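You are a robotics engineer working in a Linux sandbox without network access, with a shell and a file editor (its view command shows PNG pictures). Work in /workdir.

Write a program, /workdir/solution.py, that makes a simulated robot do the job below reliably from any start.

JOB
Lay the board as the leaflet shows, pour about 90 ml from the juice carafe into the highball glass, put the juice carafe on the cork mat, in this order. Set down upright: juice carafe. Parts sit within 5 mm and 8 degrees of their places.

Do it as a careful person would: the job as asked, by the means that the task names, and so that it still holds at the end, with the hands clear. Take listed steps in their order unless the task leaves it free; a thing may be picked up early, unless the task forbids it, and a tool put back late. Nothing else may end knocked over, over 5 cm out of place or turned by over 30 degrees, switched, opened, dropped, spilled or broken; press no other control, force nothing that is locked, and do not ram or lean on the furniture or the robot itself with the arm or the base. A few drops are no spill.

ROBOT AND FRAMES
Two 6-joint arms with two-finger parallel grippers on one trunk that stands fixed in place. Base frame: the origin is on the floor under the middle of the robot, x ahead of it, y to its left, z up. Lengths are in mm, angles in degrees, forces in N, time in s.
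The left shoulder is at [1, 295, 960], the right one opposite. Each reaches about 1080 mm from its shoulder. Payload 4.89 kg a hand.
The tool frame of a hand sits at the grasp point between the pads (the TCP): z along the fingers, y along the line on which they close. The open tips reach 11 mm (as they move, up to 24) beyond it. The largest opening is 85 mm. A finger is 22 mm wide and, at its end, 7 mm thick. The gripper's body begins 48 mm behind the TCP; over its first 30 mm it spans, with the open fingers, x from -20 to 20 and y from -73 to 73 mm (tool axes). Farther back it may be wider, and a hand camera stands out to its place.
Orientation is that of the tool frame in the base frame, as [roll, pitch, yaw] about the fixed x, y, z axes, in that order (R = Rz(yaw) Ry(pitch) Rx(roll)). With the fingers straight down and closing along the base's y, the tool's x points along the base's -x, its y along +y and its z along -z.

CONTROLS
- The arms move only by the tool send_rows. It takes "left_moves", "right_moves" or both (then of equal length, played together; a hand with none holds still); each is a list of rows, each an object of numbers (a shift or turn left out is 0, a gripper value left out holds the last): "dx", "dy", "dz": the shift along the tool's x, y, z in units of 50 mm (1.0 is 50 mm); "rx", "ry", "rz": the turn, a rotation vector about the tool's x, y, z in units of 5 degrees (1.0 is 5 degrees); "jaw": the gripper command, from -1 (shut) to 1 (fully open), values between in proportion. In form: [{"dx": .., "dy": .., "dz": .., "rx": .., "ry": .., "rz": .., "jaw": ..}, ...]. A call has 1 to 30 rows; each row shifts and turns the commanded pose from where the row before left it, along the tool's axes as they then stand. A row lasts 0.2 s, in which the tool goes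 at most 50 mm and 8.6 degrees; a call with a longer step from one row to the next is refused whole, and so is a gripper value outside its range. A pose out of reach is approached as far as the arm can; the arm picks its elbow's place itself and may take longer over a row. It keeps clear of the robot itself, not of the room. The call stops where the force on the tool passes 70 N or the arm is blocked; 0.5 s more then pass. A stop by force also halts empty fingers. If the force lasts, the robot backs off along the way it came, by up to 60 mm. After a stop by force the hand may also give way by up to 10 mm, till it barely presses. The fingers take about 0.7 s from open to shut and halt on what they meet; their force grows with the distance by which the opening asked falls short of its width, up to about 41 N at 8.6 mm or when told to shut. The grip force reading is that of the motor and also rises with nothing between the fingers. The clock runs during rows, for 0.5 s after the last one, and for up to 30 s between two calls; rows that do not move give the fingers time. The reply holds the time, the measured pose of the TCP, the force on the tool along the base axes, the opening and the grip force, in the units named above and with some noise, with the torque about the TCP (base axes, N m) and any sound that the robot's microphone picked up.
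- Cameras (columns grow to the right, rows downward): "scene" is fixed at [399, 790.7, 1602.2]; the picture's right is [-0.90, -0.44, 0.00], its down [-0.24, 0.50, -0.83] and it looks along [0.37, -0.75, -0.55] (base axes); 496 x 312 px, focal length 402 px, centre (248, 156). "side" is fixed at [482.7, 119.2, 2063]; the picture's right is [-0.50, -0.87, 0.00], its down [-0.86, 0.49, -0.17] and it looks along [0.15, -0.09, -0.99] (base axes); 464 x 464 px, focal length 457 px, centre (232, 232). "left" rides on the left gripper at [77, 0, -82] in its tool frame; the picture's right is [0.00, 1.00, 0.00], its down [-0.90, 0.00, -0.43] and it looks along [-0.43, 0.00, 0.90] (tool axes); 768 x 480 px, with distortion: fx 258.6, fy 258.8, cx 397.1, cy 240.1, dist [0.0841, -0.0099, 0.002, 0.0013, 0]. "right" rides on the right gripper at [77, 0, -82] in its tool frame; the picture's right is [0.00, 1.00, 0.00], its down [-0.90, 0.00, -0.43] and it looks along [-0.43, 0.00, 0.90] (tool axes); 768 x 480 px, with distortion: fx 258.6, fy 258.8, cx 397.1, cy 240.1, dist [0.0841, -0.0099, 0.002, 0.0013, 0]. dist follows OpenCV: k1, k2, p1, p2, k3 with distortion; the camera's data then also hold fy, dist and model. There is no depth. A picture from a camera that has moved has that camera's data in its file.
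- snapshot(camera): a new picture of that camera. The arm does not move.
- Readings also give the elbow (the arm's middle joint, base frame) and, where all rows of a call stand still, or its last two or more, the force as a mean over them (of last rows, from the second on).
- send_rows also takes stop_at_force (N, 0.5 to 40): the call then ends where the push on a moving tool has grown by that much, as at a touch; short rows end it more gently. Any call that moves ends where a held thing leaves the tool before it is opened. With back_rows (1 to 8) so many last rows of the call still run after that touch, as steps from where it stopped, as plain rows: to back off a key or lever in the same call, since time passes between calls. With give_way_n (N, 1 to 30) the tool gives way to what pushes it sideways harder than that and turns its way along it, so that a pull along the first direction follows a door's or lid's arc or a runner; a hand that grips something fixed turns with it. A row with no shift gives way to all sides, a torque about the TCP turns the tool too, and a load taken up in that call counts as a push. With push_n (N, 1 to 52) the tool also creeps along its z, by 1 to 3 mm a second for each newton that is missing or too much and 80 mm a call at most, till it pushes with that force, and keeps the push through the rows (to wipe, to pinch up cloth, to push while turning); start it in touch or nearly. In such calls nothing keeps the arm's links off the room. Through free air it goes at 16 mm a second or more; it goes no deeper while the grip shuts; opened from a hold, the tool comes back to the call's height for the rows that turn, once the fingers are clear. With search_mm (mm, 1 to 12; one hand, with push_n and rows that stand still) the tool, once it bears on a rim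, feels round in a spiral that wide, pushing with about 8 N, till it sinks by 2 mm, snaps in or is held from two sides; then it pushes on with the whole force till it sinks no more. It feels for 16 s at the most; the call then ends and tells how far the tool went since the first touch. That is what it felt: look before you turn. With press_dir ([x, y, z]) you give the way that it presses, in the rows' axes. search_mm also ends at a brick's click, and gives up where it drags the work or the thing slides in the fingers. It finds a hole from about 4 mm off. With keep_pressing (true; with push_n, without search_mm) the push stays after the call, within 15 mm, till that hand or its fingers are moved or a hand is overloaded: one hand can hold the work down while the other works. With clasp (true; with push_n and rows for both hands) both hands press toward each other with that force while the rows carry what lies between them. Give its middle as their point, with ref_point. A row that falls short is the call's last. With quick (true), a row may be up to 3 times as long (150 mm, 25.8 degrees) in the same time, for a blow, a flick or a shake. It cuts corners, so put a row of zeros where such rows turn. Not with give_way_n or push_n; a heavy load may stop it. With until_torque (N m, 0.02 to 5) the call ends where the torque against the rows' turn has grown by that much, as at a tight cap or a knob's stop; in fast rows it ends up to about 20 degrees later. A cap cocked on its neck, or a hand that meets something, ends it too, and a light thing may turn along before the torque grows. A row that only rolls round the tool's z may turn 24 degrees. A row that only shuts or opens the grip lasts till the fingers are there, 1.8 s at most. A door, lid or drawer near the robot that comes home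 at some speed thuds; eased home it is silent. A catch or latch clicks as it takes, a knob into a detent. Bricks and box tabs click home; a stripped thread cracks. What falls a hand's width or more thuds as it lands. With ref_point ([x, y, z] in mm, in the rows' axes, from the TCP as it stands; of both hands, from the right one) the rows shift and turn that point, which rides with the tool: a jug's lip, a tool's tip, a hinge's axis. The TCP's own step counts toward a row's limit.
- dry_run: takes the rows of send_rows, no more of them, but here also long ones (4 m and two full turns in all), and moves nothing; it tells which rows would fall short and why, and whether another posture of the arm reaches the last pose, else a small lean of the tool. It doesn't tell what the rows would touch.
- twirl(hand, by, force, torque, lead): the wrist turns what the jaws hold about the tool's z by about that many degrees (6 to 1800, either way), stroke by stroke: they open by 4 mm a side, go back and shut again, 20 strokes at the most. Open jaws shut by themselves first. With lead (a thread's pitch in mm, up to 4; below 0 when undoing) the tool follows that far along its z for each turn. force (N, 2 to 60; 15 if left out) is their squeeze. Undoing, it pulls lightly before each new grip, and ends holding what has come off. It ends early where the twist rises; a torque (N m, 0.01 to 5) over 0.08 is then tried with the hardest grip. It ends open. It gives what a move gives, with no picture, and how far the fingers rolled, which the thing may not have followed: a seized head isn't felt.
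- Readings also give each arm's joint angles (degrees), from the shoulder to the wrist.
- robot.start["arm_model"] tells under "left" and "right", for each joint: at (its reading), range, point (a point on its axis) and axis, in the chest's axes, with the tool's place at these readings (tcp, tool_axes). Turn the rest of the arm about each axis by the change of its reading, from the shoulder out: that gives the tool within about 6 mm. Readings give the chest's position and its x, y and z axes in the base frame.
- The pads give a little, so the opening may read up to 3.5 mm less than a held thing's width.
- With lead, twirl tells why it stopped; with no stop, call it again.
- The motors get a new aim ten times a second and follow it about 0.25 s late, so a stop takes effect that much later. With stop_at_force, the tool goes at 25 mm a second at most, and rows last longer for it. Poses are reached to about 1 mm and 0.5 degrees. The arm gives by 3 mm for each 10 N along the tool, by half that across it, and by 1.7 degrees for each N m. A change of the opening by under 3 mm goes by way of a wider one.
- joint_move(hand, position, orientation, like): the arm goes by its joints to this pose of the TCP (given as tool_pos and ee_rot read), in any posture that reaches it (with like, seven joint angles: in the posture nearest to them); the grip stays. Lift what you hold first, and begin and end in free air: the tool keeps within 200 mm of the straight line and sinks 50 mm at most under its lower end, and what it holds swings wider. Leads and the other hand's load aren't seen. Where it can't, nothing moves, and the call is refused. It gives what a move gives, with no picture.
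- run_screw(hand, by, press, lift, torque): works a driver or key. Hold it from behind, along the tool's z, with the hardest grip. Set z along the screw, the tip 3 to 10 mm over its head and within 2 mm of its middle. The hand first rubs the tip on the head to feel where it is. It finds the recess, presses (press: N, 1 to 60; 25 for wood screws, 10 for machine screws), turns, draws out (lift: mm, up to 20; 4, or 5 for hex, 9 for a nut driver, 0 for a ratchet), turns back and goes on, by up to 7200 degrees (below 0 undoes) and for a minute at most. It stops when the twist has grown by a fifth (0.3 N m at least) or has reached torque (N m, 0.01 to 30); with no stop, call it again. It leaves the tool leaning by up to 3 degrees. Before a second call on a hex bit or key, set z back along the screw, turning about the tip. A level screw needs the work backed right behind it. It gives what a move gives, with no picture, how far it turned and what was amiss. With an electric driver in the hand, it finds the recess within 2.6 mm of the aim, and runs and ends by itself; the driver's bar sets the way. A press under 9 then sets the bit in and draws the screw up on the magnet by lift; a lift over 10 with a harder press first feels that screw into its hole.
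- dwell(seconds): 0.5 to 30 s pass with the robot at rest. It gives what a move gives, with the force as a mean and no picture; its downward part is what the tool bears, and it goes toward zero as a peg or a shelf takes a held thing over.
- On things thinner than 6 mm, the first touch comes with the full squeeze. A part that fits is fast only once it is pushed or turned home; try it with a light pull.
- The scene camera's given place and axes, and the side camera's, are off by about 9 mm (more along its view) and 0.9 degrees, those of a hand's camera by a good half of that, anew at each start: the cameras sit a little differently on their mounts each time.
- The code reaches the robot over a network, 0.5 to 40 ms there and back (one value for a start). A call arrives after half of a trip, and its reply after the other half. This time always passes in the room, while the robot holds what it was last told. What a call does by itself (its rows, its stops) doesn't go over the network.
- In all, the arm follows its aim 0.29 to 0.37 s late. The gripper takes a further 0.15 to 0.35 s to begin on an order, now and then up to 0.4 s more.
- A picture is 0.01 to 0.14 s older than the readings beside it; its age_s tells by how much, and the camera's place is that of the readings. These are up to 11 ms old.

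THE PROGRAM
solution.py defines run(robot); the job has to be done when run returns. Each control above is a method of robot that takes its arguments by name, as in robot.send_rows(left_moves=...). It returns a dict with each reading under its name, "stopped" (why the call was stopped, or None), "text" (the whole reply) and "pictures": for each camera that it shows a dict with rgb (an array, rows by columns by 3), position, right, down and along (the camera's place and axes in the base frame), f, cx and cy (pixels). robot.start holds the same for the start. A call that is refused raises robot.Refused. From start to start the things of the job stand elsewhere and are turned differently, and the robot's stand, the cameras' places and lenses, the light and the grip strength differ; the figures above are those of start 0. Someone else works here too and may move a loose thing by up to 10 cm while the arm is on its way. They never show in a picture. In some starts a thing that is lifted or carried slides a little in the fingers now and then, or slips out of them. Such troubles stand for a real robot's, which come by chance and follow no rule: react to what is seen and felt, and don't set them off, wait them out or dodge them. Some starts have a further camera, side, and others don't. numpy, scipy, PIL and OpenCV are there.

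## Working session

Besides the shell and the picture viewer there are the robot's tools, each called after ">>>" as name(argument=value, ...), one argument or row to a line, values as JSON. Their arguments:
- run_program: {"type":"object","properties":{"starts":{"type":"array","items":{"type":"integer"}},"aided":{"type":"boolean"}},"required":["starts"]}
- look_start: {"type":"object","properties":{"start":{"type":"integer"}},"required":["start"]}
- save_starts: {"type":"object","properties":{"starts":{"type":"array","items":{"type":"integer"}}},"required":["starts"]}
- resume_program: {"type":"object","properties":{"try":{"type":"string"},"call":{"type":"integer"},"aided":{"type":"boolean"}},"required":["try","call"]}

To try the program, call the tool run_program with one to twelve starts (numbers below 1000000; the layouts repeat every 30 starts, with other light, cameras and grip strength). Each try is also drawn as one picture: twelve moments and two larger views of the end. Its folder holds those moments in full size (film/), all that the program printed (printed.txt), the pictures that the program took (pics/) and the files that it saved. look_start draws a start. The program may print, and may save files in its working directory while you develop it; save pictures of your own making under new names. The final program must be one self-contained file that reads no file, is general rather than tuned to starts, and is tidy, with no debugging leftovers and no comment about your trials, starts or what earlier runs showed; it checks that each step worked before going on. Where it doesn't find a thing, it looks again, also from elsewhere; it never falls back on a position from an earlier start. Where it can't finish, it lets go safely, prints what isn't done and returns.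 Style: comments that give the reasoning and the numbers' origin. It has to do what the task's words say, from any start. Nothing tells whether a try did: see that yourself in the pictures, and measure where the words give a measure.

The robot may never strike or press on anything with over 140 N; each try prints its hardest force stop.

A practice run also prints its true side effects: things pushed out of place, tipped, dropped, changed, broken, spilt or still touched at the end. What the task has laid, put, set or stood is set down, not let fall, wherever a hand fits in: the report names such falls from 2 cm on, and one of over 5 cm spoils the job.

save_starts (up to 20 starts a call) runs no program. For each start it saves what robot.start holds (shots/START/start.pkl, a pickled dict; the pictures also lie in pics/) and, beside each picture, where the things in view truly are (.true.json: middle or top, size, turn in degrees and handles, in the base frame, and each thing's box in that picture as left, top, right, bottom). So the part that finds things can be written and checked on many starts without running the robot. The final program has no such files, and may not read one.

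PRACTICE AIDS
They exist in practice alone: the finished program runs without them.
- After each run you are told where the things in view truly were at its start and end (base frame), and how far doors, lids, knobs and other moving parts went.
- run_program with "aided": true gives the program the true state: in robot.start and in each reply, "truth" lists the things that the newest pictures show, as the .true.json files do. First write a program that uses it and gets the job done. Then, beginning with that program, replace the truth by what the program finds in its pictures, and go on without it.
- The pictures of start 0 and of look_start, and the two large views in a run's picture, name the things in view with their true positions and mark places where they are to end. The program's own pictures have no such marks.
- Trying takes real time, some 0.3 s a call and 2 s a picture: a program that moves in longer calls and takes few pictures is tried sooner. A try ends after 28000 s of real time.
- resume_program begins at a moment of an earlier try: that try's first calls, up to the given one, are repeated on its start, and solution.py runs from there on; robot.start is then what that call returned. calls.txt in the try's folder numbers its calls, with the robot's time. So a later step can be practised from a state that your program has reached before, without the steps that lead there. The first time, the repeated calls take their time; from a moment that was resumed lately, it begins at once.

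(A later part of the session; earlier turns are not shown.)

```bash
cd /workdir; cat dev/parts/1_geometry* dev/parts/2_things* dev/parts/3_cameras*
```

```text
"""Lay the serving board as the leaflet shows, pour 90 ml of juice, put the carafe on the mat.

The leaflet's steps: the highball glass into the larger recess, four ice cubes into the glass,
the orange wedge onto the rim (pointing at the board's nearer end), the almond ramekin into the
smaller recess, the straw into the groove.

The hand cameras are calibrated on the veins of the marble, and every thing is found by fitting
its known shape to their pictures. Each grip is chosen among many for reach and clearance, the
thing and its place are looked at again just before they are touched, and each step is checked.
Lengths are in mm, angles in degrees, forces in N; a pose is a 4 x 4 matrix in the base frame.
"""
from collections import Counter, namedtuple
from contextlib import suppress
from copy import copy
from functools import cached_property, lru_cache
from itertools import combinations, product

import cv2
import numpy as np
from scipy.optimize import least_squares
from scipy.spatial import ConvexHull
from scipy.spatial.transform import Rotation

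HANDS = ("left", "right")
UP = np.array([0.0, 0.0, 1.0])
CUBES, POUR_ML = 4, 90.0

# The furniture and the things, as measured in calibrated close-ups and by touch.
COUNTER = 945.0                  # height of the counter's top
WORK_RADIUS = 580.0              # the counter is searched this far around the board
BOARD = (240.0, 130.0, 22.0)
SEAT = 15.0                      # floors of the recesses and the groove, over the counter
GLASS_SEAT, GLASS_SEAT_R = (-50.0, 16.0), 31.4      # in the board's frame
RAMEKIN_SEAT, RAMEKIN_SEAT_R = (62.0, 16.0), 27.8
GROOVE, GROOVE_SIZE = (0.0, -46.0), (187.0, 12.0)
MAT = (100.0, 100.0, 5.0)
PAN, PAN_FLOOR = (150.0, 150.0, 26.0), 4.0
REST = (120.0, 28.0, 21.0)
STRAW_LENGTH, STRAW_R, STRAW_ON_REST = 180.0, 4.0, 20.0
CUBE = 28.0
WEDGE = (58.0, 23.0, 31.0)       # along its straight edge, across the peel, edge to peel
WEDGE_LYING = 69.0               # its roll when it lies on a cut face
NOTCH = 17.5                     # how deep a rim goes into the wedge
SPOUT = 36.0                     # the carafe's lip, from its axis
CARAFE_BORE = 25.8               # its inner radius
LEAFLET, LEAFLET_LEAN = (420.0, 306.0), 30.0
ROUND = {                        # outer radius and height of what is round
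    "glass": (29.5, 145.0), "carafe": (29.0, 145.0), "ramekin": (26.0, 34.0),
    "cup": (27.0, 40.0), "tumbler": (44.5, 115.0),
}


class Failed(Exception):
    """A step did not work; the message says what was seen or felt."""


class Lost(Exception):
    """Something is not to be found on the counter, from any side."""


# ---------------------------------------------------------------- poses

def shift(x=0.0, y=0.0, z=0.0):
    pose = np.eye(4)
    pose[:3, 3] = x, y, z
    return pose


def spin(vector):
    """The turn about a rotation vector."""
    pose = np.eye(4)
    pose[:3, :3] = cv2.Rodrigues(np.radians(np.asarray(vector, float)))[0]
    return pose


def turn(axis, angle):
    return spin(angle * np.eye(3)["xyz".index(axis)])


def placed(x, y, z, yaw=0.0):
    return shift(x, y, z) @ turn("z", yaw)


def raised(pose, height):
    return shift(z=height) @ pose


def apply(pose, points):
    return np.asarray(points, float) @ pose[:3, :3].T + pose[:3, 3]


def between(a, b):
    """Pose b in the frame of pose a."""
    return np.linalg.inv(a) @ b


def turn_of(pose):
    return Rotation.from_matrix(pose[:3, :3]).as_rotvec(degrees=True)


def yaw_of(pose):
    return np.degrees(np.arctan2(pose[1, 0], pose[0, 0]))


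def wrapped(angle, period=360.0):
    return (angle + period / 2) % period - period / 2


def length(vectors):
    return np.linalg.norm(vectors, axis=-1)


def apart(a, b):
    """Level distance between two poses."""
    return length(a[:2, 3] - b[:2, 3])


def sin(angle):
    return np.sin(np.radians(angle))


def cos(angle):
    return np.cos(np.radians(angle))


DOWN = np.diag([-1.0, 1.0, -1.0, 1.0])      # fingers down, closing along y, camera toward -x


def leaning(lean, yaw):
    """The tool turned by yaw, its fingers then swung toward the level vector lean."""
    return spin([lean[1], -lean[0], 0.0]) @ turn("z", yaw) @ DOWN


def lean_and_yaw(pose):
    level = pose[:2, 2]
    lean = level / max(length(level), 1e-9) * np.degrees(np.arctan2(length(level), -pose[2, 2]))
    return lean, yaw_of(spin([-lean[1], lean[0], 0.0]) @ pose @ DOWN)


# ---------------------------------------------------------------- the robot's shape

# From robot.start["arm_model"], turned back to all joints at zero.
UPPER_ARM, FOREARM, WRIST_SIDE, WRIST_LINK, TOOL_LENGTH = 425.0, 392.0, 134.0, 100.0, 242.0
# The joints' ranges, cut where the arm nears a stretched elbow or a straight wrist.
JOINT_LOW = np.array([-120.0, -50.0, 7.0, -60.0, 18.0, -171.0])
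JOINT_HIGH = np.array([120.0, 100.0, 152.0, 200.0, 162.0, 171.0])
REACH = 1040.0                   # on the counter, from the first joint's axis
WIDE_OPEN = 85.0
PAD_HALF = 11.0


def solve_arm(base, poses):
    """Joint angles (elbow up) for tool poses, and balls (x, y, z, radius) that cover the links.

    A pose beyond reach comes out with the elbow at 0, which is out of range."""
    side = np.sign(base[1])
    wrist = poses[:, :3, 3] - TOOL_LENGTH * poses[:, :3, 2] - base
    out = np.sqrt(np.maximum(wrist[:, 0] ** 2 + wrist[:, 1] ** 2 - WRIST_SIDE ** 2, 1.0))
    heading = np.arctan2(wrist[:, 1], wrist[:, 0]) + np.arctan2(side * WRIST_SIDE, out)
    ahead = np.stack([np.cos(heading), np.sin(heading), 0 * out], 1)
    left = np.cross(UP, ahead)
    in_plane = np.stack([ahead, left, UP + 0 * left], 1) @ poses[:, :3, :3]
    x, z = in_plane[:, :, 0].T, in_plane[:, :, 2].T
    bend = np.arccos(np.clip(-side * z[1], -1, 1))
    pitch = np.arctan2(-z[0], -z[2])
    c, s = np.cos(pitch), np.sin(pitch)
    roll = np.arctan2(np.cos(bend) * (s * x[0] + c * x[2]) - side * np.sin(bend) * x[1],
                      s * x[2] - c * x[0])
    far, high = out - WRIST_LINK * c, wrist[:, 2] + WRIST_LINK * s
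    elbow = np.arccos(np.clip((far ** 2 + high ** 2 - UPPER_ARM ** 2 - FOREARM ** 2)
                              / (2 * UPPER_ARM * FOREARM), -1, 1))
    shoulder = np.arctan2(far, high) - np.arctan2(FOREARM * np.sin(elbow),
                                                  UPPER_ARM + FOREARM * np.cos(elbow))
    joints = np.degrees(np.stack([-side * heading, shoulder, elbow,
                                  shoulder + elbow - pitch, bend, roll], 1))

    def point(forward, inward, up):
        return base + forward[:, None] * ahead - side * inward * left + up[:, None] * UP

    ef, eh = UPPER_ARM * np.sin(shoulder), UPPER_ARM * np.cos(shoulder)
    balls = [(point(k * ef, 138, k * eh), 62) for k in (0.6, 0.8, 1.0)]
    balls += [(point(ef + k * (far - ef), 7, eh + k * (high - eh)), 62 if k < 0.3 else 46)
              for k in np.linspace(0, 1, 9)]
    balls += [(point(far, inward, high), 48) for inward in (-15, 50, 95, WRIST_SIDE)]
    balls += [(point(far + k * c, WRIST_SIDE, high - k * s), 48) for k in (-20, 50)]
    return joints, np.stack([np.c_[p, np.full(len(p), r)] for p, r in balls], 1)


def in_range(joints):
    return np.all((joints > JOINT_LOW) & (joints < JOINT_HIGH), -1)


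def tip_reach(opening):
    """How far the fingertips stand beyond the TCP: they swing on links 57 mm long."""
    return np.sqrt(57.15 ** 2 - (opening / 2 - 5.5) ** 2) - 32.55


@lru_cache(maxsize=None)
def hand_balls(opening):
    """Balls (x, y, z, radius) in the tool frame: bare points on the fingers, coarser behind."""
    tip, pad = tip_reach(opening), opening / 2
    finger = [(x, pad + y, tip - z, 0) for x, y, z in
              product((-PAD_HALF, -4, 4, PAD_HALF), (0, 7.5), (0,))]
    finger += [(x, pad + y, tip - z, 0) for x, y, z in
               product((-PAD_HALF, PAD_HALF), (0, 7.5), (9, 18, 27, 36))]
    finger += [(x, pad + 14, tip - z, 0) for x, z in product((-7, 0, 7), (5, 15, 25, 35))]
    for x in (-8, 8):
        finger.append((x, pad + 12, tip - 48, 11))
        finger += [(x, pad + 21 + k * (40 - 0.85 * pad - 5), tip - 52 - k * (tip + 24), 13)
                   for k in (0, 0.33, 0.67, 1)]
    finger += [(0, 20, -68, 20), (0, 35, -90, 22)]
    body = [(0, 0, -68, 20), (82, 0, -96, 23), (55, 0, -112, 12), (-36, 0, -98, 25)]
    body += [(0, 0, -z, 43) for z in (120, 150, 180, 210, 240, 265)]
    return np.vstack([finger, np.array(finger) * [1, -1, 1, 1], body])


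def carried(poses, balls):
    """Balls given in the tool frame, at each of the poses."""
    centres = balls[:, :3] @ poses[:, :3, :3].transpose(0, 2, 1) + poses[:, None, :3, 3]
    return np.concatenate([centres, np.broadcast_to(balls[:, 3:], centres.shape[:2] + (1,))], 2)



# ---------------------------------------------------------------- the things' shapes
# A thing's frame sits under its middle, x along its length (the carafe's: toward the spout).
# The straw's sits at its centre, the wedge's on its straight edge with z toward the peel,
# and the leaflet's under its front edge with x pointing to its back.

def ring(radius, z, count=48, centre=(0.0, 0.0)):
    around = np.arange(count) * 360.0 / count
    return np.c_[radius * cos(around) + centre[0], radius * sin(around) + centre[1], z + 0 * around]


def corners(size):
    return np.array(list(product((-0.5, 0.5), (-0.5, 0.5), (0.0, 1.0)))) * size


def block(size, frame=np.eye(4)):
    """A function that gives the distance from a box standing on the frame's origin."""
    into, half = np.linalg.inv(frame @ shift(z=size[2] / 2)), np.array(size) / 2
    return lambda points: length(np.maximum(np.abs(apply(into, points)) - half, 0))


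def tube(radius, height, wall=2.0):
    """A function that gives the distance from an upright tube."""
    return lambda points: np.hypot(
        np.maximum(np.abs(length(points[..., :2]) - radius + wall / 2) - wall / 2, 0),
        np.maximum(points[..., 2] - height, 0))


BLOCKS = {                       # what is made of boxes: the size and the frame of each
    "board": [(BOARD, shift())], "mat": [(MAT, shift())], "cube": [([CUBE] * 3, shift())],
    "rest": [((*REST[:2], 8.0), shift())] + [((12.0, *REST[1:]), shift(x)) for x in (-50, 50)],
    "pan": [((5.0, *PAN[1:]), turn("z", a) @ shift(PAN[0] / 2 - 2.5)) for a in range(0, 360, 90)],
    "leaflet": [((60.0, *LEAFLET), turn("y", LEAFLET_LEAN) @ shift(30.0)),
                ((130.0, LEAFLET[0], 110.0), shift(130.0))],
}
PARTS = {                        # the convex pieces of each thing, as points on their surface
    "wedge": [np.array([(WEDGE[0] / 2 * cos(a), WEDGE[2] * sin(a) * cos(b), WEDGE[2] * sin(a) * sin(b))
                        for a in range(0, 181, 12)
                        for b in np.linspace(WEDGE_LYING, 180 - WEDGE_LYING, 4)])],
    "straw": [np.vstack([ring(STRAW_R, x, 6)[:, ::-1]
                         for x in np.linspace(-0.5, 0.5, 11) * STRAW_LENGTH])],
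    **{kind: [np.vstack([ring(radius, z, 16) for z in np.linspace(0, height, 2 + int(height // 30))])]
       for kind, (radius, height) in ROUND.items()},
    **{kind: [apply(frame, corners(size)) for size, frame in boxes] for kind, boxes in BLOCKS.items()},
}
SURFACE = {kind: np.vstack(parts) for kind, parts in PARTS.items()}
FACES = {kind: [np.unique(ConvexHull(part).equations.round(4), axis=0) for part in parts]
         for kind, parts in PARTS.items()}
SOLIDS = {
    "wedge": [block(WEDGE)],
    "straw": [block((STRAW_LENGTH, 2 * STRAW_R, 2 * STRAW_R), shift(z=-STRAW_R))],
    **{kind: [tube(*size)] for kind, size in ROUND.items()},
    **{kind: [block(*box) for box in boxes] for kind, boxes in BLOCKS.items()},
}


class Thing:
    """A thing as last seen; while it is held, in_hand is its pose in the tool frame."""

    def __init__(self, kind, pose, in_hand=None):
        self.kind, self.pose, self.in_hand = kind, pose, in_hand
        self.just_found = False

    def surface(self):
        return apply(self.pose, SURFACE[self.kind])

    def local(self, points):
        return apply(np.linalg.inv(self.pose), points)

    def distance(self, points):
        return np.min([solid(self.local(points)) for solid in SOLIDS[self.kind]], 0)

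    def hides(self, points, eye, beyond=0.0):
        """Whether it is in the line from the eye to each point, or within that much beyond."""
        eye, hidden = self.local(eye), np.zeros(len(points), bool)
        far = length(self.local(points) - eye)
        ways = (self.local(points) - eye) / far[:, None]
        for part, faces in zip(PARTS[self.kind], FACES[self.kind]):
            middle = part.mean(0) - eye
            close = middle @ middle - (ways @ middle) ** 2 < (length(part - part.mean(0)).max() + 4) ** 2
            closing = ways[close] @ faces[:, :3].T + 1e-9
            at = (2.0 - faces[:, :3] @ eye - faces[:, 3]) / closing      # each face, 2 mm farther out
            enters = np.where(closing < 0, at, 0).max(1)
            leaves = np.where(closing > 0, at, np.inf).min(1)
            hidden[close] |= enters < np.minimum(leaves, far[close] + beyond)
        return hidden


# ---------------------------------------------------------------- cameras

# Ranges of brightness, red over green and green over blue (see View.tones), sampled on the things.
COLOURS = {
    "wood": ((-1.7, -0.35), (0.09, 0.48), (-0.08, 0.26)),
    "cork": ((-0.95, -0.15), (0.18, 0.34), (0.26, 0.44)),
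    "juice": ((-3.0, 0.0), (0.36, 9.0), (-0.3, 0.17)),
    "peel": ((-2.2, 0.2), (0.33, 1.2), (0.52, 9.0)),
    "almond": ((-2.2, -0.6), (0.3, 0.6), (0.18, 0.52)),
    "copper": ((-0.5, 0.6), (0.09, 0.32), (0.1, 0.36)),
    "china": ((-0.35, 0.4), (-0.08, 0.08), (-0.1, 0.08)),
    "steel": ((-2.0, -0.3), (-0.12, 0.16), (-0.15, 0.18)),
}


def blur(image, sigma):
    return cv2.GaussianBlur(np.asarray(image, np.float32), (0, 0), sigma)


def disc(radius):
    return cv2.getStructuringElement(cv2.MORPH_ELLIPSE, (2 * radius + 1, 2 * radius + 1))


def sample(image, pixels):
    """The image at pixels of any shape; zero outside it."""
    flat = pixels.reshape(-1, pixels.shape[-2], 2).astype(np.float32)
    values = cv2.remap(image, flat, None, cv2.INTER_LINEAR)
    return values.reshape(pixels.shape[:-1] + image.shape[2:])


def level_grid(low, high, z, step):
    """Points of a level plane, x along the first axis."""
    x, y = np.meshgrid(*[np.arange(a, b + step, step) for a, b in zip(low, high)], indexing="ij")
    return np.stack([x, y, z + 0 * x], -1)


def edge_field(tones):
    """Edges as vectors at twice their angle, so that either side may be the darker one.

    Each is scaled by the strongest edge near it: faint glass counts as much as dark wood."""
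    across, down = [cv2.Scharr(blur(tones, 0.6), cv2.CV_32F, *way) / 32 for way in ((1, 0), (0, 1))]
    xx, yy, xy = [blur(np.einsum("ijk,ijk->ij", a, b), 0.7)
                  for a, b in ((across, across), (down, down), (across, down))]
    floor = 3 * np.median(xx + yy) + 0.012 ** 2         # the grain, and the marble's clouds
    return np.dstack([yy - xx, -2 * xy]) / (cv2.dilate(xx + yy, disc(2)) + floor)[..., None]


def stated_pose(picture):
    pose = shift(*picture["position"])
    axes = np.c_[picture["right"], picture["down"], picture["along"]]
    pose[:3, :3] = Rotation.from_matrix(axes).as_matrix()
    return pose


class Camera:
    """A lens, the error of its stated place, and the colour in which it shows the marble."""

    def __init__(self, picture, tool=None):
        self.shape = picture["rgb"].shape[:2]
        self.focal = np.array([picture["f"], picture.get("fy", picture["f"])])
        self.centre = np.array([picture["cx"], picture["cy"]]) - 0.5    # stated from pixel corners
        self.warp = np.array(picture.get("dist", np.zeros(5)), float)
        self.on_tool = None if tool is None else between(tool, stated_pose(picture))
        self.error = np.zeros(6)
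        self.balance([picture["rgb"]])

    def balance(self, pictures):
        """The marble is the brightest large surface; the very brightest pixels mirror lamps."""
        logs = np.log(np.concatenate([rgb[::4, ::4].reshape(-1, 3) for rgb in pictures]) + 8.0)
        order = np.argsort(logs.sum(1))
        self.white = np.median(logs[order[int(0.65 * len(order)):int(0.92 * len(order))]], 0)

    def mount(self):
        return shift(*self.error[:3]) @ spin(self.error[3:])

    def pixels(self, points):
        """Project points given in the camera's frame, by OpenCV's lens model."""
        x, y = np.moveaxis(points[..., :2] / np.maximum(points[..., 2:], 1.0), -1, 0).clip(-4, 4)
        k1, k2, p1, p2, _ = self.warp
        r = np.minimum(x * x + y * y, 4.0)
        gain = 1 + k1 * r + k2 * r * r + 2 * p1 * y + 2 * p2 * x
        return np.stack([x * gain + p2 * r, y * gain + p1 * r], -1) * self.focal + self.centre

    def rays(self, pixels):
        flat = ((pixels - self.centre) / self.focal).reshape(-1, 1, 2)
        ideal = cv2.undistortPointsIter(flat, np.eye(3), self.warp, None, None, (3, 20, 1e-7))
        return np.c_[ideal[:, 0], np.ones(len(flat))].reshape(pixels.shape[:-1] + (3,))

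    def past_fingers(self, opening):
        """1 for the pixels that the gripper does not hide."""
        if self.on_tool is None:
            return np.ones(self.shape, np.float32)
        eye = self.on_tool @ self.mount()
        coarse = np.dstack(np.meshgrid(*[np.arange(1.5, n, 4) for n in self.shape[::-1]]))
        rays = self.rays(coarse) @ eye[:3, :3].T
        tip, pad = tip_reach(opening), opening / 2
        hidden = np.zeros(coarse.shape[:2], bool)
        for x in (-12, -6, 0, 6, 12):       # slices through finger, linkage and body
            hit = eye[:3, 3] + rays * ((x - eye[0, 3]) / np.minimum(rays[..., :1], -1e-3))
            out, back = np.abs(hit[..., 1]) - pad, tip - hit[..., 2]
            hidden |= (back > 3) & (out > -1) & (out < 14)
            hidden |= ((back > 37) & (out > (40 - back) * pad / 45)
                       & (out < 33 + (back - 43) * max(32 - pad, 0) / 38))
            hidden |= (back > tip + 46) & (out < 20)
        free = cv2.resize(np.float32(~hidden), self.shape[::-1]) > 0.99
        return cv2.erode(np.float32(free), disc(2), borderValue=0)


class View:
    """One picture, with the maps that are drawn from it."""

    def __init__(self, camera, picture, tool=None, opening=WIDE_OPEN, load=None):
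        self.camera, self.rgb = camera, picture["rgb"]
        # A hand camera's stated place strays by some 2 mm from the tool's measured pose.
        self.stated = stated_pose(picture) if tool is None else tool @ camera.on_tool
        self.opening, self.loads = opening, [Thing(load.kind, tool @ load.in_hand)] if load else []

    def pose(self):
        return self.stated @ self.camera.mount()

    def eye(self):
        return self.pose()[:3, 3]

    def local(self, points):
        return apply(np.linalg.inv(self.pose()), points)

    def pixels(self, points):
        return self.camera.pixels(self.local(points))

    def at(self, image, points):
        return sample(image, self.pixels(points))

    def grain(self, points):
        """Millimetres of a level surface to the pixel."""
        away = self.eye() - points
        return length(away) ** 2 / np.maximum(away[..., 2], 1.0) / self.camera.focal[0]

    @cached_property
    def free(self):
        return self.camera.past_fingers(self.opening)

    @cached_property
    def tones(self):
        """Brightness, red over green, and green over blue, as logarithms, the marble's being 0."""
        red, green, blue = cv2.split(np.float32(np.log(self.rgb + 8.0) - self.camera.white))
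        return (red + green + blue) / 3, blur(red - green, 0.8), blur(green - blue, 0.8)

    @cached_property
    def marble(self):
        bright, red, _ = self.tones
        return np.float32((bright > -0.55) & (np.abs(red) < 0.13)) * self.free

    @cached_property
    def edges(self):
        return edge_field(np.dstack(self.tones))

    @cached_property
    def colours(self):
        tones = np.dstack(self.tones)
        maps = {name: cv2.inRange(tones, *zip(*ranges)) for name, ranges in COLOURS.items()}
        maps["fruit"] = 255 * np.uint8(tones[..., 1] + tones[..., 2] > 0.58)     # peel, pith or pulp
        # Ice shows only by thin dark lines, where its edges mirror the dark room.
        bright = blur(self.tones[0], 0.6)
        ground = cv2.morphologyEx(bright, cv2.MORPH_CLOSE, disc(3))
        darker = np.clip((ground - bright - 0.035) / 0.12, 0, 1)
        maps["streaks"] = np.uint8(255 * darker * (ground > -0.9))
        # In dim light the copper is as dark as wood, but for a bright line along it.
        shine = bright - cv2.morphologyEx(bright, cv2.MORPH_OPEN, disc(6))
        maps["copper"][(shine > 0.3) & (tones[..., 1] > 0.12) & (tones[..., 2] > 0.14)] = 255
        return maps

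    def shows(self, points, things, beyond=0.0):
        """Which of the points neither the gripper, its load nor one of the things hides."""
        shown = self.at(self.free, points) > 0.99
        for thing in (*self.loads, *things):
            shown[shown] = ~thing.hides(points[shown], self.eye(), beyond)
        return shown

    def forget(self):
        """Drop the maps, after the camera has been calibrated."""
        self.__dict__ = {key: vars(self)[key] for key in ("camera", "rgb", "stated", "opening", "loads")}

    def of_load(self):
        """The same picture, for looking at the load instead of past it."""
        view = copy(self)
        view.loads = []
        return view


def veins(view, plane):
    """The marble's fine pattern as the view shows it on the plane, and where that is valid."""
    plain = cv2.erode(view.marble * (view.rgb.max(2) < 245), disc(3))
    bright, valid = cv2.split(view.at(np.dstack([view.tones[0], plain]), plane))
    valid = np.float32((valid > 0.99) & (view.grain(plane) < 3.0))
    fine, wide = [blur(bright * valid, s) / (blur(valid, s) + 1e-4) for s in (1.5, 4.0)]
    detail = (fine - wide) * valid
    return np.tanh((detail - blur(detail, 5.0)) / 0.01) * valid, valid


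def vein_matches(views, plane, reach, half=24):
    """Patches of marble found again in a second view: both views, both rays, and a weight."""
    for (a, (pattern_a, valid_a)), (b, (pattern_b, valid_b)) in combinations(
            [(k, veins(view, plane)) for k, view in enumerate(views)], 2):
        shared = cv2.blur(valid_a * valid_b, (2 * half + 1, 2 * half + 1))
        wide = half + reach
        for i, j in np.argwhere(shared[wide:-wide:32, wide:-wide:32] > 0.97) * 32 + wide:
            alike = cv2.matchTemplate(pattern_b[i - wide:i + wide + 1, j - wide:j + wide + 1],
                                      pattern_a[i - half:i + half + 1, j - half:j + half + 1],
                                      cv2.TM_CCOEFF_NORMED)
            u, v = np.unravel_index(alike.argmax(), alike.shape)
            if alike[u, v] < 0.55 or min(u, v) == 0 or max(u, v) == 2 * reach:
                continue
            # A quadric through the peak gives its place between pixels, and how well it is pinned.
            peak = alike[u - 1:u + 2, v - 1:v + 2].astype(float)
            slope = np.array([peak[2, 1] - peak[0, 1], peak[1, 2] - peak[1, 0]]) / 2
            twist = (peak[0, 2] + peak[2, 0] - peak[0, 0] - peak[2, 2]) / 4
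            bend = np.array([[3 * peak[1, 1] - peak[:, 1].sum(), twist],
                             [twist, 3 * peak[1, 1] - peak[1].sum()]])
            if np.linalg.eigvalsh(bend)[0] > 0.01:
                there = plane[i + u - reach, j + v - reach] + [*np.linalg.solve(bend, slope), 0]
                yield (a, b, views[a].local(plane[i, j]), views[b].local(there),
                       np.linalg.cholesky(bend / (0.3 * (1.1 - peak[1, 1]))).T)


def calibrate(views, area):
    """Find how the hand cameras truly sit: only then do all views agree on the marble's veins."""
    cameras = list(dict.fromkeys(view.camera for view in views))
    plane = level_grid(area.min(0)[:2], area.max(0)[:2], COUNTER, 1.0)
    likely = np.tile([4.0, 4.0, 4.0, 0.5, 0.5, 0.5], len(cameras))      # the stated errors

    def misfit(errors):
        for camera, error in zip(cameras, errors.reshape(-1, 6)):
            camera.error = error.copy()
        poses = np.array([view.pose() for view in views])
        hits = []
        for index, rays in ((first, rays_first), (second, rays_second)):
            eyes, ways = poses[index, :3, 3], np.einsum("nij,nj->ni", poses[index, :3, :3], rays)
            hits.append(eyes[:, :2] + ways[:, :2] * (COUNTER - eyes[:, 2:]) / ways[:, 2:])
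        return np.r_[np.einsum("nij,nj->ni", weights, hits[0] - hits[1]).ravel(),
                     0.1 * errors / likely]

    errors = np.concatenate([camera.error for camera in cameras])
    for reach in (20, 4):
        matches = list(vein_matches(views, plane, reach))
        if len(matches) < 40:
            return np.inf
        first, second, rays_first, rays_second, weights = map(np.array, zip(*matches))
        for loss in ("soft_l1", "cauchy"):
            errors = least_squares(misfit, errors, loss=loss, f_scale=0.4).x
        left_over = np.median(np.abs(misfit(errors)))
        for view in views:
            view.forget()
    return left_over


def work_area(views):
    """Points of the counter around the board, from the uncalibrated pictures of the start."""
    plane = level_grid((0, -1300), (1300, 1300), COUNTER, 10.0)
    seen, marble, wood = 0.1, 0.0, 0.0
    for view in views:
        bright, red, yellow = view.tones
        brown = (np.abs(bright + 0.85) < 0.45) & (np.abs(red - 0.28) < 0.2) & (yellow < red + 0.03)
        maps = view.at(np.dstack([view.free, view.marble, brown * view.free]), plane)
        seen, marble, wood = seen + maps[..., 0], marble + maps[..., 1], wood + maps[..., 2]
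    # The board is a brown patch 130 mm wide with marble all round it.
    around = (blur(marble, 14) - blur(marble, 7) / 4) / (blur(seen, 14) - blur(seen, 7) / 4)
    score = blur(wood / (seen + 0.5), 4) * around ** 2
    board = plane[np.unravel_index(score.argmax(), score.shape)]
    near = length(plane - board) < WORK_RADIUS
    slab = cv2.morphologyEx(np.uint8((marble / seen > 0.45) & near), cv2.MORPH_OPEN, disc(3))
    hull = cv2.convexHull(cv2.findNonZero(slab | (length(plane - board) < 250)))
    inside = (cv2.fillConvexPoly(slab, hull, 1) > 0) & near
    return plane[::4, ::4][inside[::4, ::4]]
```

```bash
cd /workdir; cat dev/parts/4_finding*
```

```text
# ---------------------------------------------------------------- finding things in pictures
# A thing is known by its marks: (feature, points in its frame, weight). The feature is a colour,
# or "edge", whose points come in pairs: the ends of short pieces of line.

Sighting = namedtuple("Sighting", "score seen pose")


def line(a, b, piece=6.0):
    points = np.linspace(a, b, max(int(length(np.subtract(a, b)) / piece), 1) + 1)
    return np.stack([points[:-1], points[1:]], 1)


def loop(points):
    return np.stack([points, np.roll(points, -1, 0)], 1)


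def sides(size, z, corner=0.0, piece=6.0):
    """The straight parts of a level rectangle with rounded corners."""
    x, y = size[0] / 2, size[1] / 2
    return np.vstack([line((corner - x, k * y, z), (x - corner, k * y, z), piece) for k in (-1, 1)]
                     + [line((k * x, corner - y, z), (k * x, y - corner, z), piece) for k in (-1, 1)])


def patch(half_x, half_y, z, step):
    return level_grid((-half_x, -half_y), (half_x, half_y), z, step).reshape(-1, 3)


def rim(kind, inset):
    points = ring(ROUND[kind][0] - inset, ROUND[kind][1], 60)
    if kind == "carafe":        # the spout rises from the circle over some 30 degrees a side
        off = np.abs(np.degrees(np.arctan2(points[:, 1], points[:, 0])))
        points[:, :2] *= 1 + np.interp(off, (0, 10, 20, 30, 40), (8.2, 5.9, 2.7, 1, 0))[:, None] / 28
    return loop(points)


def on_leaflet(a, b):
    """A line on the sheet, between points given across it and up its slope."""
    return apply(turn("y", LEAFLET_LEAN), line((0, *a), (0, *b), 14.0))


MARKS = {
    "board": [("edge", sides(BOARD, BOARD[2], 14.0), 1.0),
              ("edge", np.vstack([loop(ring(GLASS_SEAT_R, BOARD[2], 40, GLASS_SEAT)),
                                  loop(ring(RAMEKIN_SEAT_R, BOARD[2], 36, RAMEKIN_SEAT)),
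                                  sides(GROOVE_SIZE, BOARD[2]) + (*GROOVE, 0)]), 1.0),
              ("wood", patch(105, 45, BOARD[2], 30), 0.5)],
    "mat": [("edge", sides(MAT, MAT[2], 3.0), 1.0), ("cork", patch(40, 40, MAT[2], 20), 0.7)],
    "glass": [("edge", np.vstack([rim("glass", 0.3), rim("glass", 2.3)]), 1.0),
              ("juice", ring(9, 24, 8), 0.3), ("juice", ring(9, 85, 8), -0.2)],
    "carafe": [("edge", np.vstack([rim("carafe", 0.3), rim("carafe", 2.3)]), 1.0),
               ("juice", ring(16, 85, 8), 0.3)],
    "tumbler": [("edge", rim("tumbler", 0.3), 1.0)],
    "ramekin": [("edge", rim("ramekin", 3.3), 1.0), ("china", ring(24.7, 34, 24), 0.3),
                ("almond", ring(8, 22, 12), 0.5)],
    "cup": [("edge", np.vstack([rim("cup", 0.2), rim("cup", 2.6)]), 1.0), ("steel", ring(20, 40, 16), 0.1)],
    "pan": [("edge", sides(np.subtract(PAN, 3), PAN[2], 12.0), 1.0),
            ("wood", patch(60, 60, PAN[2], 30), -0.5)],
    "straw": [("edge", sides((STRAW_LENGTH, 2 * STRAW_R), 0.0)[:-2], 1.0),
              ("copper", patch(88, 0, 0.0, 4), 0.6)],
    "rest": [("edge", sides(REST, 4.0), 1.0), ("wood", patch(54, 9, 6.0, 6), 1.0)],
    "leaflet": [("edge", on_leaflet((-205, 0), (205, 0)), 1.0),
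                ("edge", on_leaflet((-200, 143), (200, 143)), 1.0),
                ("wood", on_leaflet((-190, 64), (-110, 64))[:, 0], 1.0),
                ("edge", np.vstack([on_leaflet((y, 10), (y, 200)) for y in (-210, -101, 0, 101, 210)]), 2.0)],
    # These two look different from each side; their marks here serve only to come upon them.
    "wedge": [("peel", ring(5, 20, 6), 1.0)],
    "cube": [("streaks", patch(12, 12, 17.0, 3), 1.0), ("streaks", ring(30, 17.0), -1.5)],
}
SYMMETRY = {"board": 360, "mat": 90, "pan": 90, "straw": 180, "rest": 180, "leaflet": 360,
            "carafe": 360, "wedge": 360, "cube": 90}       # the others look alike at any turn
WALLS = {"glass": (29.7,), "carafe": (28.1, 25.8)}       # radii at which they show as lines
SEE_THROUGH = {"cube": 200.0}     # things this far behind the ice would be taken for its lines


def cube_marks(eye):
    """Through each face show the cube's far edges, drawn nearer by refraction (index 1.5)."""
    half, lines = CUBE / 2, []
    for axis, sign in product(range(3), (-1, 1)):
        normal, first, second = sign * np.roll(np.eye(3), -axis, 0)
        middle = half * (UP + normal)
        ray = (middle - eye) / length(middle - eye)
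        facing = -ray @ normal
        if facing > 0.12:
            first, second = [way if way @ ray > 0 else -way for way in (first, second)]
            u, v = [half - 1 - 21 * (ray @ way) / np.sqrt(1.25 + facing ** 2) for way in (first, second)]
            corner = middle + u * first + v * second
            lines += [line(corner, corner - (10 + v) * second, 2.0),
                      line(corner, corner - (10 + u) * first, 2.0)]
    lines = np.vstack(lines)
    return [("edge", lines, 1.0), ("streaks", lines.mean(1), 1.0)]


def wedge_marks(eye):
    """The wedge's outline as seen from the eye, with fruit inside it and none outside."""
    points = SURFACE["wedge"]
    ray = (points.mean(0) - eye) / length(points.mean(0) - eye)
    first = np.cross(ray, (0.36, 0.48, 0.8))
    flat = (points - eye) @ np.c_[first, np.cross(ray, first)] / ((points - eye) @ ray)[:, None]
    hull = points[cv2.convexHull(np.float32(flat), returnPoints=False).ravel()]
    lines = np.vstack([line(a, b, 3.0) for a, b in loop(hull)])
    outward = np.cross(lines[:, 1] - lines[:, 0], ray)
    outward *= 2.0 / length(outward)[:, None]
    return [("edge", lines, 1.0), ("fruit", lines.mean(1) - outward, 1.0),
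            ("fruit", lines.mean(1) + outward, -1.0)]


def straw_marks(eye):
    """The straw's outline faces the eye; seen aslant, its round ends reach beyond its axis."""
    arc, ends = np.linspace(-36, 36, 5), []
    for x in (-STRAW_LENGTH / 2, STRAW_LENGTH / 2):
        across = STRAW_R * np.c_[sin(arc), cos(arc) * np.sign(1 - eye[0] / x)]
        ends.append(loop(np.c_[x + 0 * arc, across])[:-1])
    facing = turn("x", np.degrees(np.arctan2(-eye[1], eye[2])))
    return [(feature, apply(facing, points), weight)
            for feature, points, weight in (*MARKS["straw"], ("edge", np.vstack(ends), 0.4))]


def marks_of(kind, eye):
    """The marks as they show from an eye, which is given in the thing's frame."""
    by_side = {"cube": cube_marks, "wedge": wedge_marks, "straw": straw_marks}
    return by_side[kind](eye) if kind in by_side else MARKS[kind]


def marks_in_hand(kind, eye):
    """The holding hand sees a tall vessel's rim nearly edge-on, so walls and foot count too."""
    if kind not in WALLS:
        return marks_of(kind, eye)
    facing, walls = turn("z", np.angle(eye @ (1, 1j, 0), True)), []
    for radius, side in product(WALLS[kind], (-1, 1)):      # where the line of sight grazes them
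        x = radius ** 2 / max(length(eye[:2]), radius)
        walls.append(line((0, 0, 8), (0, 0, 100)) + (x, side * np.sqrt(radius ** 2 - x ** 2), 0))
    foot = loop(ring(WALLS[kind][0], 3.5))
    return [MARKS[kind][0], ("edge", apply(facing, np.vstack(walls)), 0.5),
            ("edge", apply(facing, foot[foot[:, :, 0].min(1) > x]), 0.5)]


def sample_blurred(image, pixels, sigma):
    low = np.clip(pixels.reshape(-1, 2).min(0) - 3 * sigma, 0, np.subtract(image.shape[1::-1], 2)).astype(int)
    high = np.maximum(pixels.reshape(-1, 2).max(0) + 3 * sigma, low).astype(int) + 2
    part = np.float32(image[low[1]:high[1], low[0]:high[0]])
    return sample(blur(part, sigma) if sigma > 0.4 else part, pixels - low)


def about(point, vector):
    return shift(*point) @ spin(vector) @ shift(*-point)


def on_level(kind):
    """The moves of a thing that stays level; a unit of each shifts its outline by about 1 mm."""
    turning = 57.3 / length(SURFACE[kind][:, :2]).max() * {"carafe": 3}.get(kind, kind in SYMMETRY)
    return lambda pose, by: shift(*by[:2]) @ about(pose[:3, 3], by[2] * turning * UP) @ pose


def in_fingers(kind, tool, pivot):
    """The moves of a thing between the pads: a slide down, one across, and a swing.

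    Glass and ramekin hang plumb. The wedge rolls about its length, along which the camera
    could not tell a slide."""
    def moved(pose, by):
        held_at, closing = apply(pose, pivot), tool[:3, 1]
        if kind == "wedge":
            return shift(z=by[0]) @ about(held_at, 3.0 * by[2] * pose[:3, 0]) @ pose
        slide = by[0] * pose[:3, 2] + 0.5 * by[1] * np.cross(pose[:3, 2], closing)
        return shift(*slide) @ about(held_at, 0.7 * by[2] * (kind == "carafe") * closing) @ pose
    return moved


def agreement(kind, pose, views, others, moved, marked, offsets, softness):
    """How well the marks show (about 1 at best) for each offset from the pose, and how much
    of the thing the best view sees."""
    nudged = [moved(pose, unit) for unit in np.eye(3)]
    sums, counts, seen = {}, {}, 0.0
    for view in views:
        distance = length(view.eye() - apply(pose, SURFACE[kind].mean(0)))
        sigma = softness * view.camera.focal[0] / distance
        marks = marked(kind, apply(np.linalg.inv(pose), view.eye()))
        middles = [points.mean(1) if feature == "edge" else points for feature, points, _ in marks]
        shown = view.shows(apply(pose, np.vstack(middles)), others, SEE_THROUGH.get(kind, 0.0))
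        shown = np.split(shown, np.cumsum([len(points) for points in middles]))
        seen = max(seen, shown[0].mean())
        for k, (feature, points, _) in enumerate(marks):
            if not shown[k].any():
                continue
            here, *there = view.pixels(np.array([apply(p, middles[k][shown[k]]) for p in (pose, *nudged)]))
            pixels = here + np.tensordot(offsets, np.array(there) - here, 1)
            if feature == "edge":
                way = np.diff(view.pixels(apply(pose, points[shown[k]])), axis=1)[:, 0] @ (1, 1j)
                way = (way / np.maximum(abs(way), 1e-6)) ** 2
                values = (sample_blurred(view.edges, pixels, sigma) * np.c_[way.real, way.imag]).sum(2)
            else:
                values = sample_blurred(view.colours[feature], pixels, sigma) / 255
            trust = (300 / distance) ** 2 / len(points)
            sums[k] = sums.get(k, 0) + trust * values.sum(1)
            counts[k] = counts.get(k, 0.25) + trust * shown[k].sum()
    weights = [weight for _, _, weight in marks]
    total = sum((weights[k] * sums[k] / counts[k] for k in sums), np.zeros(len(offsets)))
    return total / sum(w for w in weights if w > 0), seen


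def in_the_way(kind, things):
    """What may hide a thing. The straw shows in the groove, though that is inside the board."""
    return [thing for thing in things if (kind, thing.kind) != ("straw", "board")]


def fit(kind, pose, views, others=(), steps=(2.0, 0.8, 0.25), moved=None, marked=marks_of):
    """Shift and turn the pose, by ever finer steps, to where the marks agree best."""
    moved = moved or on_level(kind)
    others = in_the_way(kind, others)
    grid = np.array(list(product(range(-3, 4), repeat=3)), float)
    views = [view for view in views if view.at(view.free, apply(pose, SURFACE[kind])).any()]
    if not views:
        return Sighting(0.0, 0.0, pose)
    for step in steps:
        scores, seen = agreement(kind, pose, views, others, moved, marked, grid * step, 0.6 * step)
        best = (scores - 1e-4 * length(grid)).argmax()
        pose = moved(pose, grid[best] * step)
    return Sighting(scores[best], seen, pose)


def plan_of(feature, plane, views, others, beyond):
    """A feature as the views together show it on a level plane."""
    total, count = 0.0, 0.15
    for view in views:
        pixels = np.float32(view.pixels(plane))
        if feature == "edge":
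            values = sample(blur(view.edges, 1.2), pixels).view(np.complex64)[..., 0]
            way = np.sqrt(values)
            along_x, along_y = np.gradient(pixels.view(np.complex64)[..., 0])
            way = (way * along_y.conj()).imag - 1j * (way * along_x.conj()).imag
            values = abs(values) * (way / (abs(way) + 1e-9)) ** 2
        else:
            values = sample(blur(view.colours[feature], 1.2), pixels) / 255
        coarse = plane[::2, ::2]
        trust = view.shows(coarse, others, beyond) * np.minimum(350 / length(coarse - view.eye()), 1) ** 2
        trust = cv2.erode(np.kron(trust, np.ones((2, 2)))[:len(plane), :plane.shape[1]], disc(1))
        total, count = total + trust * values, count + trust
    return total / count


def guesses(kind, area, z, views, others, count):
    """The likeliest poses in the area for a thing at height z, by its level marks."""
    marks = [mark for mark in MARKS[kind] if np.ptp(mark[1][..., 2]) < 1]
    size = max(length(points[..., :2]).max() for _, points, _ in marks)
    step = max(3.0, size / 30)
    plane = level_grid(area.min(0)[:2] - size, area.max(0)[:2] + size, z, step)
    plans = {key: plan_of(key[0], plane + key[1] * UP, views, in_the_way(kind, others),
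                          SEE_THROUGH.get(kind, 0.0))
             for key in {(feature, points.flat[2]) for feature, points, _ in marks}}
    half = int(size / step) + 2
    best, best_yaw = np.full(plane.shape[:2], -np.inf), np.zeros(plane.shape[:2])
    for yaw in np.arange(0, SYMMETRY.get(kind, 1) if marks[0][0] == "edge" else 1, 110 * step / size):
        score = 0.0
        for feature, points, weight in marks:
            flat = apply(turn("z", yaw), points) @ (1, 1j, 0)
            values = np.ones(len(flat))
            if feature == "edge":
                flat, values = flat.mean(1), np.exp(2j * np.angle(flat[:, 1] - flat[:, 0]))
            stencil = np.zeros((2 * half + 1,) * 2, complex)
            cells = np.round([flat.real / step, flat.imag / step]).astype(int) + half
            np.add.at(stencil, tuple(cells), values * weight / len(values))
            for part in (np.real, np.imag) if feature == "edge" else (np.real,):
                score = score + cv2.filter2D(np.float32(part(plans[feature, points.flat[2]])), -1,
                                             np.float32(part(stencil)), borderType=cv2.BORDER_CONSTANT)
        best_yaw[score > best] = yaw
        best = np.maximum(best, score)
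    outline = ConvexHull(area[:, :2]).equations
    best[(plane[..., :2] @ outline[:, :2].T + outline[:, 2]).max(2) > 10] = -np.inf
    poses = []
    for _ in range(count):
        cell = np.unravel_index(best.argmax(), best.shape)
        poses.append(placed(*plane[cell], best_yaw[cell]))
        best[length(plane - plane[cell]) < 26] = -np.inf
    return poses


def ground(point, things):
    """The height of whatever a small thing would lie on at this point."""
    for thing in things:
        size, top = {"pan": (PAN, PAN_FLOOR), "board": (BOARD, BOARD[2]),
                     "mat": (MAT, MAT[2])}.get(thing.kind, ((0, 0), 0))
        if np.all(np.abs(apply(np.linalg.inv(thing.pose), point)[:2]) < np.array(size[:2]) / 2):
            return COUNTER + top
    return COUNTER


def on_rim(vessel, yaw):
    """The wedge with its notch on a vessel's rim, on the side given by yaw."""
    radius, height = ROUND[vessel.kind]
    return placed(*vessel.pose[:3, 3], yaw) @ shift(radius - 1.5, 0, height - NOTCH)


def ways_to_lie(kind, guess, things):
    """The poses that a guess stands for: what its level marks cannot tell apart."""
    x, y, _ = spot = guess[:3, 3]
    z = ground(spot, things)
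    if kind == "cube":
        return [placed(x, y, z, yaw) for yaw in (0, 30, 60)]
    if kind == "wedge":
        lying = turn("x", -WEDGE_LYING) @ shift(z=-20)
        return ([placed(x, y, z, yaw) for yaw in range(0, 180, 30)]
                + [shift(z=20 * cos(WEDGE_LYING)) @ placed(x, y, z, yaw) @ lying for yaw in range(0, 360, 30)]
                + [on_rim(thing, np.angle((spot - thing.pose[:3, 3]) @ (1, 1j, 0), True))
                   for thing in things if thing.kind in ("cup", "glass") and apart(guess, thing.pose) < 50])
    if kind == "straw":
        return [placed(x, y, height, yaw_of(guess)) for height in (z + STRAW_R, COUNTER + STRAW_ON_REST)]
    if kind in ("glass", "ramekin", "carafe"):
        return [placed(x, y, height, yaw_of(guess)) for height in {z, min(z, COUNTER + SEAT)}]
    return [guess, guess @ turn("z", 180)] if kind == "board" else [guess]


def best_first(sightings):
    return sorted(sightings, key=lambda sighting: -sighting.score)


def find(kind, area, views, others):
    """The best sightings of a kind of thing in the area, the best first."""
    # On the counter, on the board or the rest, and for the wedge up on the glass.
    heights = {"straw": (STRAW_R, STRAW_ON_REST), "glass": (0, SEAT + 3), "ramekin": (0, SEAT + 3),
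               "wedge": (0, SEAT + ROUND["glass"][1] - NOTCH)}.get(kind, (0,))
    count = {"cube": 16, "wedge": 2, "cup": 6, "rest": 6}.get(kind, 3)
    sightings = []
    for guess in [g for z in heights for g in guesses(kind, area, COUNTER + z, views, others, count)]:
        rough = best_first(fit(kind, pose, views, others, (2.5,)) for pose in ways_to_lie(kind, guess, others))
        sightings += best_first(fit(kind, s.pose, views, others) for s in rough[:1 + len(rough) // 3])[:1]
    if kind in ("cup", "rest"):     # the board's recesses and edges look much like these
        sightings = [s for s in sightings if ground(s.pose[:3, 3], others) == COUNTER]
    if kind in ("cube", *ROUND):    # neither stands inside a vessel
        sightings = [s for s in sightings if all(apart(s.pose, thing.pose) > ROUND[thing.kind][0] + 10
                                                 for thing in others if thing.kind in ROUND)]
    # A few marks agree by chance more easily than all of them.
    return best_first(s._replace(score=s.score * min(s.seen + 0.4, 1.0)) for s in sightings)


def juice_level(carafe, view):
    """Height of the juice in the upright carafe: where its far wall stops being red all across.

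    Returns how sharply it does so, and the height."""
    heights = np.arange(15.0, 125.0, 0.25)
    away = np.angle((carafe[:3, 3] - view.eye()) @ (1, 1j, 0), True)
    wall = apply(placed(*carafe[:3, 3], away - 60), ring(CARAFE_BORE, 0.0, 120)[:41])
    red = np.percentile(view.at(view.tones[1], wall + heights[:, None, None] * UP), 20, axis=1)
    drop = np.minimum(red[:-10], 1.0) - np.minimum(red[10:], 1.0)       # over 2.5 mm
    return drop.max(), heights[drop.argmax() + 5]
```

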